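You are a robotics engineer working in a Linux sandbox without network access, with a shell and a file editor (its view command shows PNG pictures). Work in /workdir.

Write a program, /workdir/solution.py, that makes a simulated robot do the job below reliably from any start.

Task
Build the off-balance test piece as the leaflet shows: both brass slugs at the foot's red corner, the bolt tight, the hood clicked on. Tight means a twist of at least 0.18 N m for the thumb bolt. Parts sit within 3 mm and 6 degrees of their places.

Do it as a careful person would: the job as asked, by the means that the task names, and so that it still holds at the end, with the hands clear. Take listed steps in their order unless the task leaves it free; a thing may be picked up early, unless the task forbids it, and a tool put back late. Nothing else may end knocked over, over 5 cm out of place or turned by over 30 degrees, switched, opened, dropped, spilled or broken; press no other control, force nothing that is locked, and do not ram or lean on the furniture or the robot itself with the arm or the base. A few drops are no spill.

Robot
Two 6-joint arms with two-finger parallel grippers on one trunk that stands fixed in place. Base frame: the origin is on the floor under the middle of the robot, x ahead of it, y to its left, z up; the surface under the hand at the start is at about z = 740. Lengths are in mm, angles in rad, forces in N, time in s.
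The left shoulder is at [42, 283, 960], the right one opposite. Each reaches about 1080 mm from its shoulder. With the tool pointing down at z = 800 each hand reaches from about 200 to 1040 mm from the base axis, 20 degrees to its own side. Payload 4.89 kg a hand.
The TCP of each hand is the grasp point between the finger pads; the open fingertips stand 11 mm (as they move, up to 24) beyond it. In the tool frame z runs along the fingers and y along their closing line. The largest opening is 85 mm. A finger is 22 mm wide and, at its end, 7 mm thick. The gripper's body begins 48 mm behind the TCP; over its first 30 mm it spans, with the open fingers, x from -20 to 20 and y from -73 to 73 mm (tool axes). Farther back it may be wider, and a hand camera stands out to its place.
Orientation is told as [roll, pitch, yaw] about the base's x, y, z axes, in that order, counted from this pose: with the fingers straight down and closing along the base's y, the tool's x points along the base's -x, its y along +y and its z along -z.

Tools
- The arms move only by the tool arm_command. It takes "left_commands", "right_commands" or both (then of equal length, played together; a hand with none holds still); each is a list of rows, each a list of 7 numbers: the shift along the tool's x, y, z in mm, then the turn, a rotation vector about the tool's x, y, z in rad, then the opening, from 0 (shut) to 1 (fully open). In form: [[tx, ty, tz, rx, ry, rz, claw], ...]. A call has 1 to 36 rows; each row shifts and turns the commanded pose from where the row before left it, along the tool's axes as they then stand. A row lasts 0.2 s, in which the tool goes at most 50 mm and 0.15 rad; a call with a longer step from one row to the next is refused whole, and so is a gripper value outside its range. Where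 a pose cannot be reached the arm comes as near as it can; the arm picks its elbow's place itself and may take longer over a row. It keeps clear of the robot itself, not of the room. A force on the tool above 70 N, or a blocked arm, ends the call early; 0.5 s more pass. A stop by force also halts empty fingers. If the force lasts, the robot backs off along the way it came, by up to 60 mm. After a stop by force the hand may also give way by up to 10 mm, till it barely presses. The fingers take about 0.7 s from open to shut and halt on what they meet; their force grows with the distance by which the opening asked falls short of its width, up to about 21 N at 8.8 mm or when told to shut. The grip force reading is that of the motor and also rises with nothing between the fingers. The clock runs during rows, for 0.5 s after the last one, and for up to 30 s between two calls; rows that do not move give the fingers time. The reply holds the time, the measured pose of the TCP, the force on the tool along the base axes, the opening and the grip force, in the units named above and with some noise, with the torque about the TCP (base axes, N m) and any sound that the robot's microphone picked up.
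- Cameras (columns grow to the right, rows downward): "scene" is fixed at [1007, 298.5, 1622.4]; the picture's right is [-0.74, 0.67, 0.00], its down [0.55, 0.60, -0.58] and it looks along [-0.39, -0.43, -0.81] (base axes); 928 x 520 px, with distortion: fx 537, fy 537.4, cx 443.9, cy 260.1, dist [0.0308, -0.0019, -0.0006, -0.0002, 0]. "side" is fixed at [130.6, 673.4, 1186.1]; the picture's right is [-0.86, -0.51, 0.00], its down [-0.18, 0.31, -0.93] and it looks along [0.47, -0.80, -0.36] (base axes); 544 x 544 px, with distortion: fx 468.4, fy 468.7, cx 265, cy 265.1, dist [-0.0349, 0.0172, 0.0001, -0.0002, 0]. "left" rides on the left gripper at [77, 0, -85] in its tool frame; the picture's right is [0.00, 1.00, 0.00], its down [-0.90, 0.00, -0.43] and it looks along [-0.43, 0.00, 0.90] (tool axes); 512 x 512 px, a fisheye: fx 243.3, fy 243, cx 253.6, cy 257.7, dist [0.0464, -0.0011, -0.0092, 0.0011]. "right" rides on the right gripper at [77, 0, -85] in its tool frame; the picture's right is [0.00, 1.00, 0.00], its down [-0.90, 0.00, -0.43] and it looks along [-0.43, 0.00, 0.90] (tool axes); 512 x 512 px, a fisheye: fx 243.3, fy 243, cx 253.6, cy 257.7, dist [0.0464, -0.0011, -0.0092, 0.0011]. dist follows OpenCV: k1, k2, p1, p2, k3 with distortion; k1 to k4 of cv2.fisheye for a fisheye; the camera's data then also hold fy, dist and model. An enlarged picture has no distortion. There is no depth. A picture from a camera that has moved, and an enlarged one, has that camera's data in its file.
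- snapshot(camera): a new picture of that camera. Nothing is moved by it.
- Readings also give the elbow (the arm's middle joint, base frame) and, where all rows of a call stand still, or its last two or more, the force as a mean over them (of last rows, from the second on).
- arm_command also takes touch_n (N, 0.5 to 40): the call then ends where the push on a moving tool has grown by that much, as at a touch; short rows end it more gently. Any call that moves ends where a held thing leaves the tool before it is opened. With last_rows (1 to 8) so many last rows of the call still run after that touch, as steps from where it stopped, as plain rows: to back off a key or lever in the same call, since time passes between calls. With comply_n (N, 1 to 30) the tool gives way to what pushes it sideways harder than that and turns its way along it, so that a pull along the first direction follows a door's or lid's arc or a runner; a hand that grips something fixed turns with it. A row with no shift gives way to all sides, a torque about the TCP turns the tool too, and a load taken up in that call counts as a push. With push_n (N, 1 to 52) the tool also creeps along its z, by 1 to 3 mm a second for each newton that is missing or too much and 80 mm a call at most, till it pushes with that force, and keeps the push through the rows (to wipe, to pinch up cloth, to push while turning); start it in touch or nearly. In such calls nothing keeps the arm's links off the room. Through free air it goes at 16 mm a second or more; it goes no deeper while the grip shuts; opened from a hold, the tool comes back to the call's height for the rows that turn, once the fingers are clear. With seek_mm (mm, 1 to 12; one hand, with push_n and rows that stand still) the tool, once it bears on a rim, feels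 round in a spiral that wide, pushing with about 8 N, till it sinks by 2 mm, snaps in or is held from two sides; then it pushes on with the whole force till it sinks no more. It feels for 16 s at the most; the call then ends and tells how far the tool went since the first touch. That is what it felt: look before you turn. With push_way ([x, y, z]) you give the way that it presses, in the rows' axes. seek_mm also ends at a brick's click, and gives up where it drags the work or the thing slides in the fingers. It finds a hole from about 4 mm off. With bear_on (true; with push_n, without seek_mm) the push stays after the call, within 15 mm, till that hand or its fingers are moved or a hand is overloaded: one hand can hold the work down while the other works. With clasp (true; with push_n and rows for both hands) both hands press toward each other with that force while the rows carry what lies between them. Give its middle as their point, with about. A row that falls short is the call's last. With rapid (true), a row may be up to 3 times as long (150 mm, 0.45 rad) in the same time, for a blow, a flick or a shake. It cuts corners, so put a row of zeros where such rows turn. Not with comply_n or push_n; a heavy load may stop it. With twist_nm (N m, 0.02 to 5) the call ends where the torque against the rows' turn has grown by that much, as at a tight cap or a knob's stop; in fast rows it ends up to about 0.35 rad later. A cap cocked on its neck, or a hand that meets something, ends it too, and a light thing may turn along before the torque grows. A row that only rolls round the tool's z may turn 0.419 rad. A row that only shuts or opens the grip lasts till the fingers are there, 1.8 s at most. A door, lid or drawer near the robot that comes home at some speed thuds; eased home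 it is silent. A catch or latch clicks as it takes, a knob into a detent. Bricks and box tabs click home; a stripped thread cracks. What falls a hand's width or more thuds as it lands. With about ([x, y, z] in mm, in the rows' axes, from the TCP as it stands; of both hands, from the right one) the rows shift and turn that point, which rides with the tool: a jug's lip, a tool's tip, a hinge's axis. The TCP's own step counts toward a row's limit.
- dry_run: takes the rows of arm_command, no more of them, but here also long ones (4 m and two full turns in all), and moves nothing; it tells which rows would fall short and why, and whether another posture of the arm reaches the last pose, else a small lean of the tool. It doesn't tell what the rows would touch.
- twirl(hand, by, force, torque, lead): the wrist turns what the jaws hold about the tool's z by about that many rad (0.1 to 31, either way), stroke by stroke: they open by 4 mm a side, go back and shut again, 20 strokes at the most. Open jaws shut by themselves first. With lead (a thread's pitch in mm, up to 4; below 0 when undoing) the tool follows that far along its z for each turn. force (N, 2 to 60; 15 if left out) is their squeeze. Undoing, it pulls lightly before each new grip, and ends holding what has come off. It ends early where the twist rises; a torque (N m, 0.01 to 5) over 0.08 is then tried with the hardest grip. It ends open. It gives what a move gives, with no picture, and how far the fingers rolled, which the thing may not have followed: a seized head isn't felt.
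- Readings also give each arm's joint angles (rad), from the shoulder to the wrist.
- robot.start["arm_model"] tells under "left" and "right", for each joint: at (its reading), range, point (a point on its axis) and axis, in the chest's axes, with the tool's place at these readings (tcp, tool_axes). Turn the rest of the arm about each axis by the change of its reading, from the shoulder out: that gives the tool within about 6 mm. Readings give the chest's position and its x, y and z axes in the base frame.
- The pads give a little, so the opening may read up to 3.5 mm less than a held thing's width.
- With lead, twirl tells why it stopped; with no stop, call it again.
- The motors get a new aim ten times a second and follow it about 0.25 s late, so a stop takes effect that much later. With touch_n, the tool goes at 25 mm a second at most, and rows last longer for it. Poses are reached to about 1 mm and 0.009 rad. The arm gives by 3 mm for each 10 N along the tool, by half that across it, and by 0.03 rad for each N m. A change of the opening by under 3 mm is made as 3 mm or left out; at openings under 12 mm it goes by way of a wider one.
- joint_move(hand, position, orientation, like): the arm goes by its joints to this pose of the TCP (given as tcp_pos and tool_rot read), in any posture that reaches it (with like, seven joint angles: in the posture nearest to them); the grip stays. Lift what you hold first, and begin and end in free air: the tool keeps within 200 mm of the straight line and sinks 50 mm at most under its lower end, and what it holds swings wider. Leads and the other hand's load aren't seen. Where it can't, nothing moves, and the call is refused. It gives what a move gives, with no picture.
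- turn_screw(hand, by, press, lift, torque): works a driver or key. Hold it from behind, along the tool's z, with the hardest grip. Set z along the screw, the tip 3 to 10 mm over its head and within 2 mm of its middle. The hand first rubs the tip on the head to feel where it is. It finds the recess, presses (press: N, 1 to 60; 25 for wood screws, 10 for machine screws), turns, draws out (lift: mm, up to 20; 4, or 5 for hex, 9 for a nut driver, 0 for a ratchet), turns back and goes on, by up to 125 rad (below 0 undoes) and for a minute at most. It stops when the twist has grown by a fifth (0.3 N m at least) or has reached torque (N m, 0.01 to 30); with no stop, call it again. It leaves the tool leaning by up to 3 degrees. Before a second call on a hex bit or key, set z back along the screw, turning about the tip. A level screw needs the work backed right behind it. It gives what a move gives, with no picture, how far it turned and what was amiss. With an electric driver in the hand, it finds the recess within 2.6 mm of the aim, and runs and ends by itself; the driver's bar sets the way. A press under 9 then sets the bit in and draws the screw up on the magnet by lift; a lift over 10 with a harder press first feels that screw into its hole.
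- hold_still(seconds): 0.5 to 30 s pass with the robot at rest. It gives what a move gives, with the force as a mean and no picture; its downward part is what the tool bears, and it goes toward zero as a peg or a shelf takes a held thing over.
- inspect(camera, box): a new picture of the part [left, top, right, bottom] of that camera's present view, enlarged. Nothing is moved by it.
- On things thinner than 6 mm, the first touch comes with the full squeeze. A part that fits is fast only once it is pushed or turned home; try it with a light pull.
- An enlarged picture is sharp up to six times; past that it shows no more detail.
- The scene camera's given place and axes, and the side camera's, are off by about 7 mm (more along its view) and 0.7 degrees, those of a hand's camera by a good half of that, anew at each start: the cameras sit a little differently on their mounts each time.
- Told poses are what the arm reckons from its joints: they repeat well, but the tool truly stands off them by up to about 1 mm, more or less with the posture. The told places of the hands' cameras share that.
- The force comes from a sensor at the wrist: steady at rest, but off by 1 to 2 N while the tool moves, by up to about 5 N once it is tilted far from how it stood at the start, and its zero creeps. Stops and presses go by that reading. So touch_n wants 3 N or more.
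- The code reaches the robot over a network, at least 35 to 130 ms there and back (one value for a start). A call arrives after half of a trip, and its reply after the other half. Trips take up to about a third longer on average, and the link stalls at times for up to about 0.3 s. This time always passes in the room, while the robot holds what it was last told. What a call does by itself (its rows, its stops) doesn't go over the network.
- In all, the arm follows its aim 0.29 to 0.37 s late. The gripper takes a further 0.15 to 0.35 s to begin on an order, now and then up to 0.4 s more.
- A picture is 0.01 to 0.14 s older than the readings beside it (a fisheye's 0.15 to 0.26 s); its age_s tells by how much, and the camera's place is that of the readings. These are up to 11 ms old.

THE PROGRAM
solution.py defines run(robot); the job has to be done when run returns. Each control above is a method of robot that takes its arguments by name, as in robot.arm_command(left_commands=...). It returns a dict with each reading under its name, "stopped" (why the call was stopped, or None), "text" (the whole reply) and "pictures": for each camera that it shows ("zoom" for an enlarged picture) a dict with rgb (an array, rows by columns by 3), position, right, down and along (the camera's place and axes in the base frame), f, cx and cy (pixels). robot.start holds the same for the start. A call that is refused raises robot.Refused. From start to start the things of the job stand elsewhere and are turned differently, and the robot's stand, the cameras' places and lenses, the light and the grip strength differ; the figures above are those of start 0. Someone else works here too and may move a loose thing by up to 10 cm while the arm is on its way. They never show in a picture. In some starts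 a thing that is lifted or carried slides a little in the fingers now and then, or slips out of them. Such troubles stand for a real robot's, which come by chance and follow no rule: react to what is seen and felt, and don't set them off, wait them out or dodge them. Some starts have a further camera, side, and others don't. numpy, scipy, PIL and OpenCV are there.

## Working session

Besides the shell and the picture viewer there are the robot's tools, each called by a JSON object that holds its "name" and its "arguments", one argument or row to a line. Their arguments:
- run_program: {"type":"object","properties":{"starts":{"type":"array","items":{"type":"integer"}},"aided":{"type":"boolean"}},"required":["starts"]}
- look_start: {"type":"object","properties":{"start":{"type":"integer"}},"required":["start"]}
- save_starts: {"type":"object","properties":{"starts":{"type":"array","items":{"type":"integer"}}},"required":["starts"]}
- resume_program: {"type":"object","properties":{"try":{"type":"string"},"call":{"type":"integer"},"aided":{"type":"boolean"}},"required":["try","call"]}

Start 0 reads:
t: 0.0
left_tcp_pos: [602.2, 212.0, 1069.4]
left_tool_rot: [0.0, 0.0, 0.0]
left_ft_force: [0.0, 0.0, 0.0]
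left_ft_torque: [0.0, 0.0, 0.0]
left_grip_width: 85.2
left_gripper_force: 0.0
left_joint angles: [0.133, 0.187, 0.0, 1.553, 1.74, 1.571, 0.134]
left_elbow: [137.1, 403.1, 1378.1]
right_tcp_pos: [562.4, -247.7, 1083.2]
right_tool_rot: [0.0, 0.0, 0.0]
right_ft_force: [0.0, 0.0, 0.0]
right_ft_torque: [0.0, 0.0, 0.0]
right_grip_width: 85.2
right_gripper_force: 0.0
right_joint angles: [0.075, 0.063, 0.0, 1.658, 1.721, 1.571, 0.075]
right_elbow: [85.7, -411.1, 1383.9]
chest position: [0.0, 0.1, 959.9]
chest axes: [[1.0, 0.0, 0.0], [0.0, 1.0, 0.0], [0.0, 0.0, 1.0]]
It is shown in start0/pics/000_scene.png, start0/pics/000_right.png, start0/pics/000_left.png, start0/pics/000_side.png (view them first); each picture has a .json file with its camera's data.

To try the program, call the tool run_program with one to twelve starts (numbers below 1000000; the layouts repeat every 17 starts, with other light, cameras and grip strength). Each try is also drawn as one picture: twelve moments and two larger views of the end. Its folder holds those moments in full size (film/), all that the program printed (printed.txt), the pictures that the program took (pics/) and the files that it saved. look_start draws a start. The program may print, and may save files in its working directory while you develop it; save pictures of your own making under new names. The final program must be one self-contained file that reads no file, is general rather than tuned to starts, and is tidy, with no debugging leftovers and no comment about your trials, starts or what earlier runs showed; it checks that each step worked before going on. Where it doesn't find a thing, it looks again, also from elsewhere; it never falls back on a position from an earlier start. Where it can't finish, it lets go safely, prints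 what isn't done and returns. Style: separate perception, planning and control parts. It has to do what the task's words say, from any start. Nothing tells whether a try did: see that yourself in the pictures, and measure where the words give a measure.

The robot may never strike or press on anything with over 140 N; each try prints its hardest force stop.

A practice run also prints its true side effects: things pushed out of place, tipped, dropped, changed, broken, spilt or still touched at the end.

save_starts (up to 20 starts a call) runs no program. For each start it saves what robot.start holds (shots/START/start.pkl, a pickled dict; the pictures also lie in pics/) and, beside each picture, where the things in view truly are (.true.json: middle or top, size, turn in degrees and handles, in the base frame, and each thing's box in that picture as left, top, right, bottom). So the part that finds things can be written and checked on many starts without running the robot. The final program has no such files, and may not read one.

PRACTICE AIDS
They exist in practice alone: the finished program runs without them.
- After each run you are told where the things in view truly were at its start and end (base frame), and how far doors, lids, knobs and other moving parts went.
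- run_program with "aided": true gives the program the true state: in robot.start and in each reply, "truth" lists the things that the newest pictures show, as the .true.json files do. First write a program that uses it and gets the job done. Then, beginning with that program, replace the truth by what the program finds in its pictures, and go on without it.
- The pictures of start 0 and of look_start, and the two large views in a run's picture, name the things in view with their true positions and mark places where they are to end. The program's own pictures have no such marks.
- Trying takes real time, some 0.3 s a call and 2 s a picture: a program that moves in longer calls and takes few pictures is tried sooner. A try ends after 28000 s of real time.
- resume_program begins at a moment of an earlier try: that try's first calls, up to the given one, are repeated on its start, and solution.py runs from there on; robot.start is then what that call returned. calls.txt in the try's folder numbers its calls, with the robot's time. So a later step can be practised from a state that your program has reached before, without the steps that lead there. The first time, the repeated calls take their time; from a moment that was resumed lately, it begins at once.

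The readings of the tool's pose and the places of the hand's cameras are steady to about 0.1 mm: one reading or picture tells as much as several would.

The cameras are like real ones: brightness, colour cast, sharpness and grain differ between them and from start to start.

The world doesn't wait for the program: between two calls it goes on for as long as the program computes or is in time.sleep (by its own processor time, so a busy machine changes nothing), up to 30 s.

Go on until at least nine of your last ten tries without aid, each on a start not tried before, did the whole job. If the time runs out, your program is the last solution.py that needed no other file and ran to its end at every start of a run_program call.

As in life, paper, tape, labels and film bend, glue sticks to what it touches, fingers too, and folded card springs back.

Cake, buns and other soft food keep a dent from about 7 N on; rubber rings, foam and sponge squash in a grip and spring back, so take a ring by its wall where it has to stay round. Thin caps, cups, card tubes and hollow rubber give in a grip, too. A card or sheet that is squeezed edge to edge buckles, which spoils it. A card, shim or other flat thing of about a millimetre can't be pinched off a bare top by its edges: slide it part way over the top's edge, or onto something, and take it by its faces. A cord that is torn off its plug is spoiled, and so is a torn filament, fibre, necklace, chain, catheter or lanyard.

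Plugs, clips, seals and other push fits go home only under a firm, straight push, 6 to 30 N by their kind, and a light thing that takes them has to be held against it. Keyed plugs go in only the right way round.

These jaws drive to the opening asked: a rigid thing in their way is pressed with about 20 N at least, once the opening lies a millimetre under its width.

```bash
cd /workdir; ls -laR . | head -50; cat start0/pics/*.json; nproc; free -g; python3 -c "import cv2, numpy, scipy; print(cv2.__version__, numpy.__version__, scipy.__version__)"; pip list 2>/dev/null
```

```text
.:
total 16
drwxr-xr-x  4 agent agent 4096 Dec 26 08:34 .
drwxr-xr-x 22 root  root  4096 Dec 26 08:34 ..
drwxr-xr-x  2 agent agent 4096 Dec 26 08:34 pics
drwxr-xr-x  3 agent agent 4096 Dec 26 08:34 start0

./pics:
total 8
drwxr-xr-x 2 agent agent 4096 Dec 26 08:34 .
drwxr-xr-x 4 agent agent 4096 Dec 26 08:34 ..

./start0:
total 12
drwxr-xr-x 3 agent agent 4096 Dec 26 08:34 .
drwxr-xr-x 4 agent agent 4096 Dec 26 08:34 ..
drwxr-xr-x 2 agent agent 4096 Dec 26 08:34 pics

./start0/pics:
total 1736
drwxr-xr-x 2 agent agent   4096 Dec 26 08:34 .
drwxr-xr-x 3 agent agent   4096 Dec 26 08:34 ..
-rw-r--r-- 1 agent agent    269 Jan  1  1970 000_left.json
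-rw-r--r-- 1 agent agent 315881 Jan  1  1970 000_left.png
-rw-r--r-- 1 agent agent    270 Jan  1  1970 000_right.json
-rw-r--r-- 1 agent agent 411884 Jan  1  1970 000_right.png
-rw-r--r-- 1 agent agent    273 Jan  1  1970 000_scene.json
-rw-r--r-- 1 agent agent 650234 Jan  1  1970 000_scene.png
-rw-r--r-- 1 agent agent    274 Jan  1  1970 000_side.json
-rw-r--r-- 1 agent agent 364567 Jan  1  1970 000_side.png
{"position": [525.6, 212.0, 1154.1], "right": [0.0016, 1.0, -0.0008], "down": [0.902, -0.0011, 0.4319], "along": [0.4319, -0.0013, -0.902], "f": 243.3, "cx": 253.6, "cy": 257.7, "fy": 243.0, "dist": [0.0464, -0.0011, -0.0092, 0.0011], "model": "fisheye", "age_s": 0.21}{"position": [486.0, -247.2, 1167.7], "right": [0.0022, 1.0, -0.0009], "down": [0.902, -0.0016, 0.4316], "along": [0.4316, -0.0017, -0.902], "f": 243.3, "cx": 253.6, "cy": 257.7, "fy": 243.0, "dist": [0.0464, -0.0011, -0.0092, 0.0011], "model": "fisheye", "age_s": 0.18}{"position": [1007.0, 298.5, 1622.4], "right": [-0.7424, 0.67, 0.0], "down": [0.5458, 0.6048, -0.58], "along": [-0.3886, -0.4305, -0.8146], "f": 537.0, "cx": 443.9, "cy": 260.1, "fy": 537.4, "dist": [0.0308, -0.0019, -0.0006, -0.0002, 0], "model": "radial", "age_s": 0.022}{"position": [130.6, 673.4, 1186.1], "right": [-0.861, -0.5087, 0.0], "down": [-0.1828, 0.3095, -0.9332], "along": [0.4747, -0.8034, -0.3594], "f": 468.4, "cx": 265.0, "cy": 265.1, "fy": 468.7, "dist": [-0.0349, 0.0172, 0.0001, -0.0002, 0], "model": "radial", "age_s": 0.04}2
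               total        used        free      shared  buff/cache   available
Mem:               3           0           3           0           0           3
Swap:              0           0           0
4.12.0 2.3.5 1.16.1
```

View /workdir/start0/pics/000_scene.png

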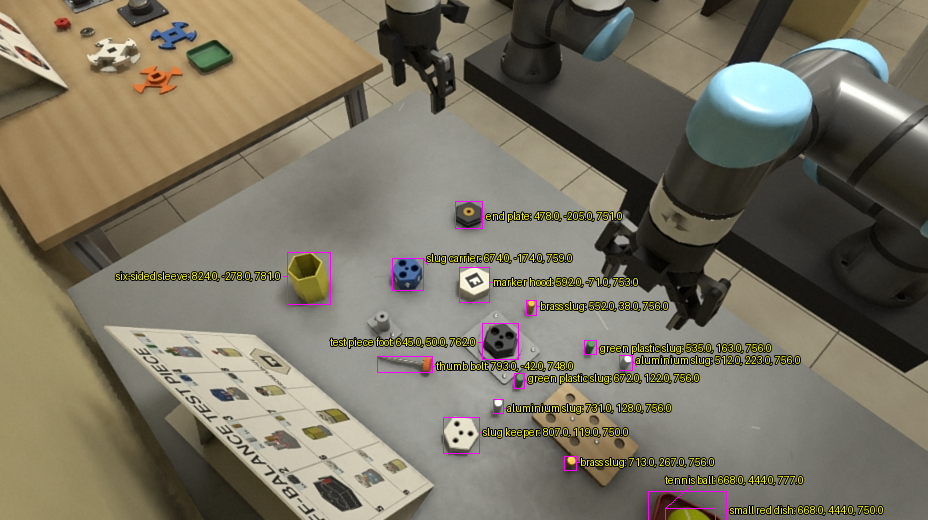

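View /workdir/start0/pics/000_right.png

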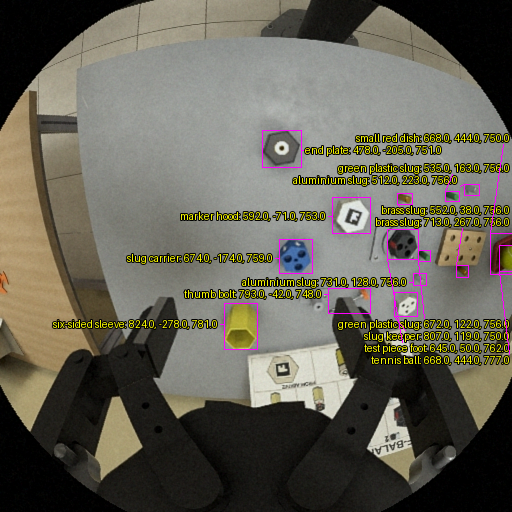

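View /workdir/start0/pics/000_left.png

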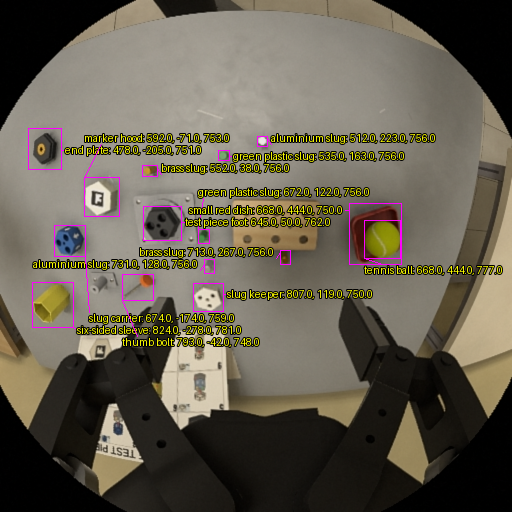

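View /workdir/start0/pics/000_side.png

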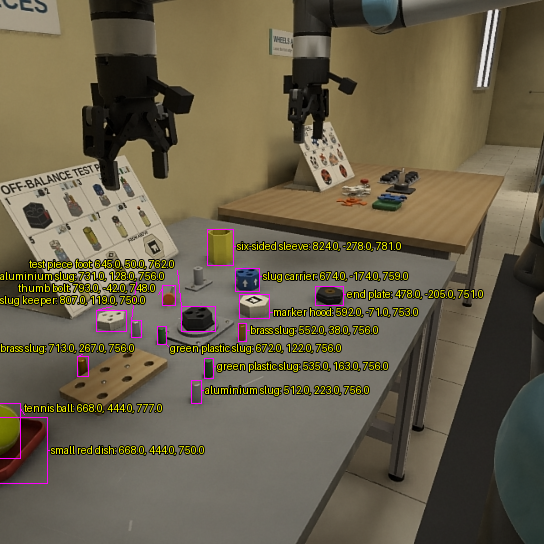

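{"name": "save_starts", "arguments": {
  "starts": [0,1,2,3,4,5,6,7,8,9,10,11,12,13,14,15,16]
}}

```text
shots/0: start.pkl, pics/000_scene.true.json, pics/000_right.true.json, pics/000_left.true.json, pics/000_side.true.json
shots/1: start.pkl, pics/000_scene.true.json, pics/000_right.true.json, pics/000_left.true.json, pics/000_side.true.json
shots/2: start.pkl, pics/000_scene.true.json, pics/000_right.true.json, pics/000_left.true.json, pics/000_side.true.json
shots/3: start.pkl, pics/000_scene.true.json, pics/000_right.true.json, pics/000_left.true.json, pics/000_side.true.json
shots/4: start.pkl, pics/000_scene.true.json, pics/000_right.true.json, pics/000_left.true.json, pics/000_side.true.json
shots/5: start.pkl, pics/000_scene.true.json, pics/000_right.true.json, pics/000_left.true.json, pics/000_side.true.json
shots/6: start.pkl, pics/000_scene.true.json, pics/000_right.true.json, pics/000_left.true.json, pics/000_side.true.json
shots/7: start.pkl, pics/000_scene.true.json, pics/000_right.true.json, pics/000_left.true.json, pics/000_side.true.json
shots/8: start.pkl, pics/000_scene.true.json, pics/000_right.true.json, pics/000_left.true.json, pics/000_side.true.json
shots/9: start.pkl, pics/000_scene.true.json, pics/000_right.true.json, pics/000_left.true.json, pics/000_side.true.json
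shots/10: start.pkl, pics/000_scene.true.json, pics/000_right.true.json, pics/000_left.true.json, pics/000_side.true.json
shots/11: start.pkl, pics/000_scene.true.json, pics/000_right.true.json, pics/000_left.true.json, pics/000_side.true.json
shots/12: start.pkl, pics/000_scene.true.json, pics/000_right.true.json, pics/000_left.true.json, pics/000_side.true.json
shots/13: start.pkl, pics/000_scene.true.json, pics/000_right.true.json, pics/000_left.true.json, pics/000_side.true.json
shots/14: start.pkl, pics/000_scene.true.json, pics/000_right.true.json, pics/000_left.true.json, pics/000_side.true.json
shots/15: start.pkl, pics/000_scene.true.json, pics/000_right.true.json, pics/000_left.true.json, pics/000_side.true.json
shots/16: start.pkl, pics/000_scene.true.json, pics/000_right.true.json, pics/000_left.true.json, pics/000_side.true.json
```

```bash
cd /workdir; ls -R shots/0 shots/1; cat shots/0/pics/000_scene.true.json; echo; python3 -c "
import pickle
s=pickle.load(open('shots/0/start.pkl','rb'))
for k,v in s.items():
    if k=='pictures':
        for c,p in v.items(): print(c,{a:(b if a!='rgb' else b.shape) for a,b in p.items()})
    else: print(k,repr(v))
"
```

```text
shots/0:
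pics
start.pkl

shots/0/pics:
000_left.json
000_left.png
000_left.true.json
000_right.json
000_right.png
000_right.true.json
000_scene.json
000_scene.png
000_scene.true.json
000_side.json
000_side.png
000_side.true.json

shots/1:
pics
start.pkl

shots/1/pics:
000_left.json
000_left.png
000_left.true.json
000_right.json
000_right.png
000_right.true.json
000_scene.json
000_scene.png
000_scene.true.json
000_side.json
000_side.png
000_side.true.json
{"time_s": 0.0, "things": [{"name": "brass slug", "centre": [552.0, 38.0, 756.0], "size": [14.0, 14.0, 32.0], "yaw": -107.0, "tilt": 0, "foot_top_z": [740.0, 772.0], "box": [526, 300, 536, 315]}, {"name": "aluminium slug", "centre": [512.0, 223.0, 756.0], "size": [14.0, 14.0, 32.0], "yaw": -124.0, "tilt": 0, "foot_top_z": [740.0, 772.0], "box": [619, 355, 632, 370]}, {"name": "aluminium slug", "centre": [731.0, 128.0, 756.0], "size": [14.0, 14.0, 32.0], "yaw": -49.0, "tilt": 0, "foot_top_z": [740.0, 772.0], "box": [493, 399, 503, 413]}, {"name": "brass slug", "centre": [713.0, 267.0, 756.0], "size": [14.0, 14.0, 32.0], "yaw": 38.0, "tilt": 0, "foot_top_z": [740.0, 772.0], "box": [564, 456, 576, 470]}, {"name": "green plastic slug", "centre": [535.0, 163.0, 756.0], "size": [14.0, 14.0, 32.0], "yaw": -22.0, "tilt": 0, "foot_top_z": [740.0, 772.0], "box": [584, 340, 596, 354]}, {"name": "green plastic slug", "centre": [672.0, 122.0, 756.0], "size": [14.0, 14.0, 32.0], "yaw": -159.0, "tilt": 0, "foot_top_z": [740.0, 772.0], "box": [514, 373, 524, 388]}, {"name": "slug carrier", "centre": [674.0, -174.0, 759.0], "size": [58.0, 50.0, 37.0], "yaw": 22.0, "tilt": 0, "foot_top_z": [740.0, 777.0], "box": [392, 258, 423, 290]}, {"name": "slug keeper", "centre": [807.0, 119.0, 750.0], "size": [58.0, 50.0, 19.0], "yaw": -108.0, "tilt": 0, "foot_top_z":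 [740.0, 759.0], "box": [443, 417, 479, 453]}, {"name": "six-sided sleeve", "centre": [824.0, -278.0, 781.0], "size": [65.0, 56.0, 83.0], "yaw": 35.0, "tilt": 0, "foot_top_z": [740.0, 823.0], "box": [287, 252, 330, 304]}, {"name": "end plate", "centre": [478.0, -205.0, 751.0], "size": [65.0, 56.0, 21.0], "yaw": 163.0, "tilt": 0, "foot_top_z": [740.0, 761.0], "box": [455, 201, 482, 228]}, {"name": "thumb bolt", "centre": [793.0, -42.0, 748.0], "size": [26.0, 26.0, 98.0], "yaw": -54.0, "tilt": 83, "foot_top_z": [730.0, 766.0], "box": [377, 356, 432, 372]}, {"name": "marker hood", "centre": [592.0, -71.0, 753.0], "size": [65.0, 56.0, 27.0], "yaw": 166.0, "tilt": 0, "foot_top_z": [740.0, 767.0], "box": [459, 267, 489, 302]}, {"name": "test piece foot", "centre": [645.0, 50.0, 762.0], "size": [65.0, 56.0, 32.0], "yaw": -90.0, "tilt": 0, "foot_top_z": [746.0, 778.0], "box": [482, 323, 518, 359]}, {"name": "tennis ball", "centre": [668.0, 444.0, 777.0], "size": [66.0, 66.0, 66.0], "yaw": 110.0, "tilt": 0, "foot_top_z": [744.0, 810.0], "box": [665, 508, 715, 529]}, {"name": "small red dish", "centre": [668.0, 444.0, 750.0], "size": [95.0, 95.0, 20.0], "yaw": -70.0, "tilt": 0, "foot_top_z": [740.0, 760.0], "box": [648, 491, 726, 529]}]}
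stopped None
text 't: 0.0\nleft_tcp_pos: [602.2, 212.0, 1069.4]\nleft_tool_rot: [0.0, 0.0, 0.0]\nleft_ft_force: [0.0, 0.0, 0.0]\nleft_ft_torque: [0.0, 0.0, 0.0]\nleft_grip_width: 85.2\nleft_gripper_force: 0.0\nleft_joint angles: [0.133, 0.187, 0.0, 1.553, 1.74, 1.571, 0.134]\nleft_elbow: [137.1, 403.1, 1378.1]\nright_tcp_pos: [562.4, -247.7, 1083.2]\nright_tool_rot: [0.0, 0.0, 0.0]\nright_ft_force: [0.0, 0.0, 0.0]\nright_ft_torque: [0.0, 0.0, 0.0]\nright_grip_width: 85.2\nright_gripper_force: 0.0\nright_joint angles: [0.075, 0.063, 0.0, 1.658, 1.721, 1.571, 0.075]\nright_elbow: [85.7, -411.1, 1383.9]\nchest position: [0.0, 0.1, 959.9]\nchest axes: [[1.0, 0.0, 0.0], [0.0, 1.0, 0.0], [0.0, 0.0, 1.0]]'
t 0.0
left_tcp_pos [602.2, 212.0, 1069.4]
left_tool_rot [0.0, 0.0, 0.0]
left_ft_force [0.0, 0.0, 0.0]
left_ft_torque [0.0, 0.0, 0.0]
left_grip_width 85.2
left_gripper_force 0.0
left_joint angles [0.133, 0.187, 0.0, 1.553, 1.74, 1.571, 0.134]
left_elbow [137.1, 403.1, 1378.1]
right_tcp_pos [562.4, -247.7, 1083.2]
right_tool_rot [0.0, 0.0, 0.0]
right_ft_force [0.0, 0.0, 0.0]
right_ft_torque [0.0, 0.0, 0.0]
right_grip_width 85.2
right_gripper_force 0.0
right_joint angles [0.075, 0.063, 0.0, 1.658, 1.721, 1.571, 0.075]
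right_elbow [85.7, -411.1, 1383.9]
chest position [0.0, 0.1, 959.9]
chest axes [[1.0, 0.0, 0.0], [0.0, 1.0, 0.0], [0.0, 0.0, 1.0]]
scene {'position': array([1007. ,  298.5, 1622.4]), 'right': array([-0.7424,  0.67  ,  0.    ]), 'down': array([ 0.5458,  0.6048, -0.58  ]), 'along': array([-0.3886, -0.4305, -0.8146]), 'f': 537.0, 'cx': 443.9, 'cy': 260.1, 'fy': 537.4, 'dist': array([ 0.0308, -0.0019, -0.0006, -0.0002,  0.    ]), 'model': 'radial', 'age_s': 0.022, 'rgb': (520, 928, 3)}
right {'position': array([ 486. , -247.2, 1167.7]), 'right': array([ 2.2e-03,  1.0e+00, -9.0e-04]), 'down': array([ 0.902 , -0.0016,  0.4316]), 'along': array([ 0.4316, -0.0017, -0.902 ]), 'f': 243.3, 'cx': 253.6, 'cy': 257.7, 'fy': 243.0, 'dist': array([ 0.0464, -0.0011, -0.0092,  0.0011]), 'model': 'fisheye', 'age_s': 0.18, 'rgb': (512, 512, 3)}
left {'position': array([ 525.6,  212. , 1154.1]), 'right': array([ 1.6e-03,  1.0e+00, -8.0e-04]), 'down': array([ 0.902 , -0.0011,  0.4319]), 'along': array([ 0.4319, -0.0013, -0.902 ]), 'f': 243.3, 'cx': 253.6, 'cy': 257.7, 'fy': 243.0, 'dist': array([ 0.0464, -0.0011, -0.0092,  0.0011]), 'model': 'fisheye', 'age_s': 0.21, 'rgb': (512, 512, 3)}
side {'position': array([ 130.6,  673.4, 1186.1]), 'right': array([-0.861 , -0.5087,  0.    ]), 'down': array([-0.1828,  0.3095, -0.9332]), 'along': array([ 0.4747, -0.8034, -0.3594]), 'f': 468.4, 'cx': 265.0, 'cy': 265.1, 'fy': 468.7, 'dist': array([-0.0349,  0.0172,  0.0001, -0.0002,  0.    ]), 'model': 'radial', 'age_s': 0.04, 'rgb': (544, 544, 3)}
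arm_model {'left': {'at': [0.13317, 0.1864, 0.0, 1.55387, 1.73992, 1.57027, 0.13404], 'range': [[-2.96706, 2.96706], [-1.65806, 1.95477], [0.0, 0.0], [0.03491, 2.86234], [-1.15192, 4.76475], [-2.96706, 2.96706], [-3.05433, 3.05433]], 'point': [[60.0, 420.0, 0.0], [41.7, 283.2, 0.0], [41.7, 283.2, 0.0], [137.2, 402.6, 417.6], [520.1, 351.3, 351.5], [503.3, 225.4, 351.5], [602.3, 212.1, 251.5]], 'axis': [[0.0, 0.0, -1.0], [0.1328, 0.9911, 0.0], [0.0, 0.0, 0.0], [0.1328, 0.9911, 0.0], [-0.1328, -0.9911, 0.0], [0.9911, -0.1328, -0.0004], [0.0004, 0.0005, 1.0]], 'slides': [False, False, False, False, False, False, False], 'tcp': [602.3, 212.0, 109.4], 'tool_axes': [[-1.0, -0.0009, 0.0004], [-0.0009, 1.0, -0.0005], [-0.0004, -0.0005, -1.0]]}, 'right': {'at': [0.0754, 0.06266, 0.0, 1.65876, 1.72055, 1.57097, 0.0754], 'range': [[-2.96706, 2.96706], [-1.65806, 1.95477], [0.0, 0.0], [0.03491, 2.86234], [-1.15192, 4.76475], [-2.96706, 2.96706], [-3.05433, 3.05433]], 'point': [[60.0, -420.0, 0.0], [49.6, -282.4, 0.0], [49.6, -282.4, 0.0], [86.0, -411.0, 424.2], [472.5, -381.8, 365.3], [462.9, -255.2, 365.3], [562.6, -247.7, 265.3]], 'axis': [[0.0, 0.0, 1.0], [-0.0753, 0.9972, 0.0], [0.0, 0.0, 0.0], [-0.0753, 0.9972, 0.0], [0.0753, -0.9972, 0.0], [-0.9972, -0.0753, 0.0008], [-0.0008, -0.0002, -1.0]], 'slides': [False, False, False, False, False, False, False], 'tcp': [562.5, -247.7, 123.2], 'tool_axes': [[-1.0, 0.0001, 0.0008], [0.0001, 1.0, -0.0002], [-0.0008, -0.0002, -1.0]]}}
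```

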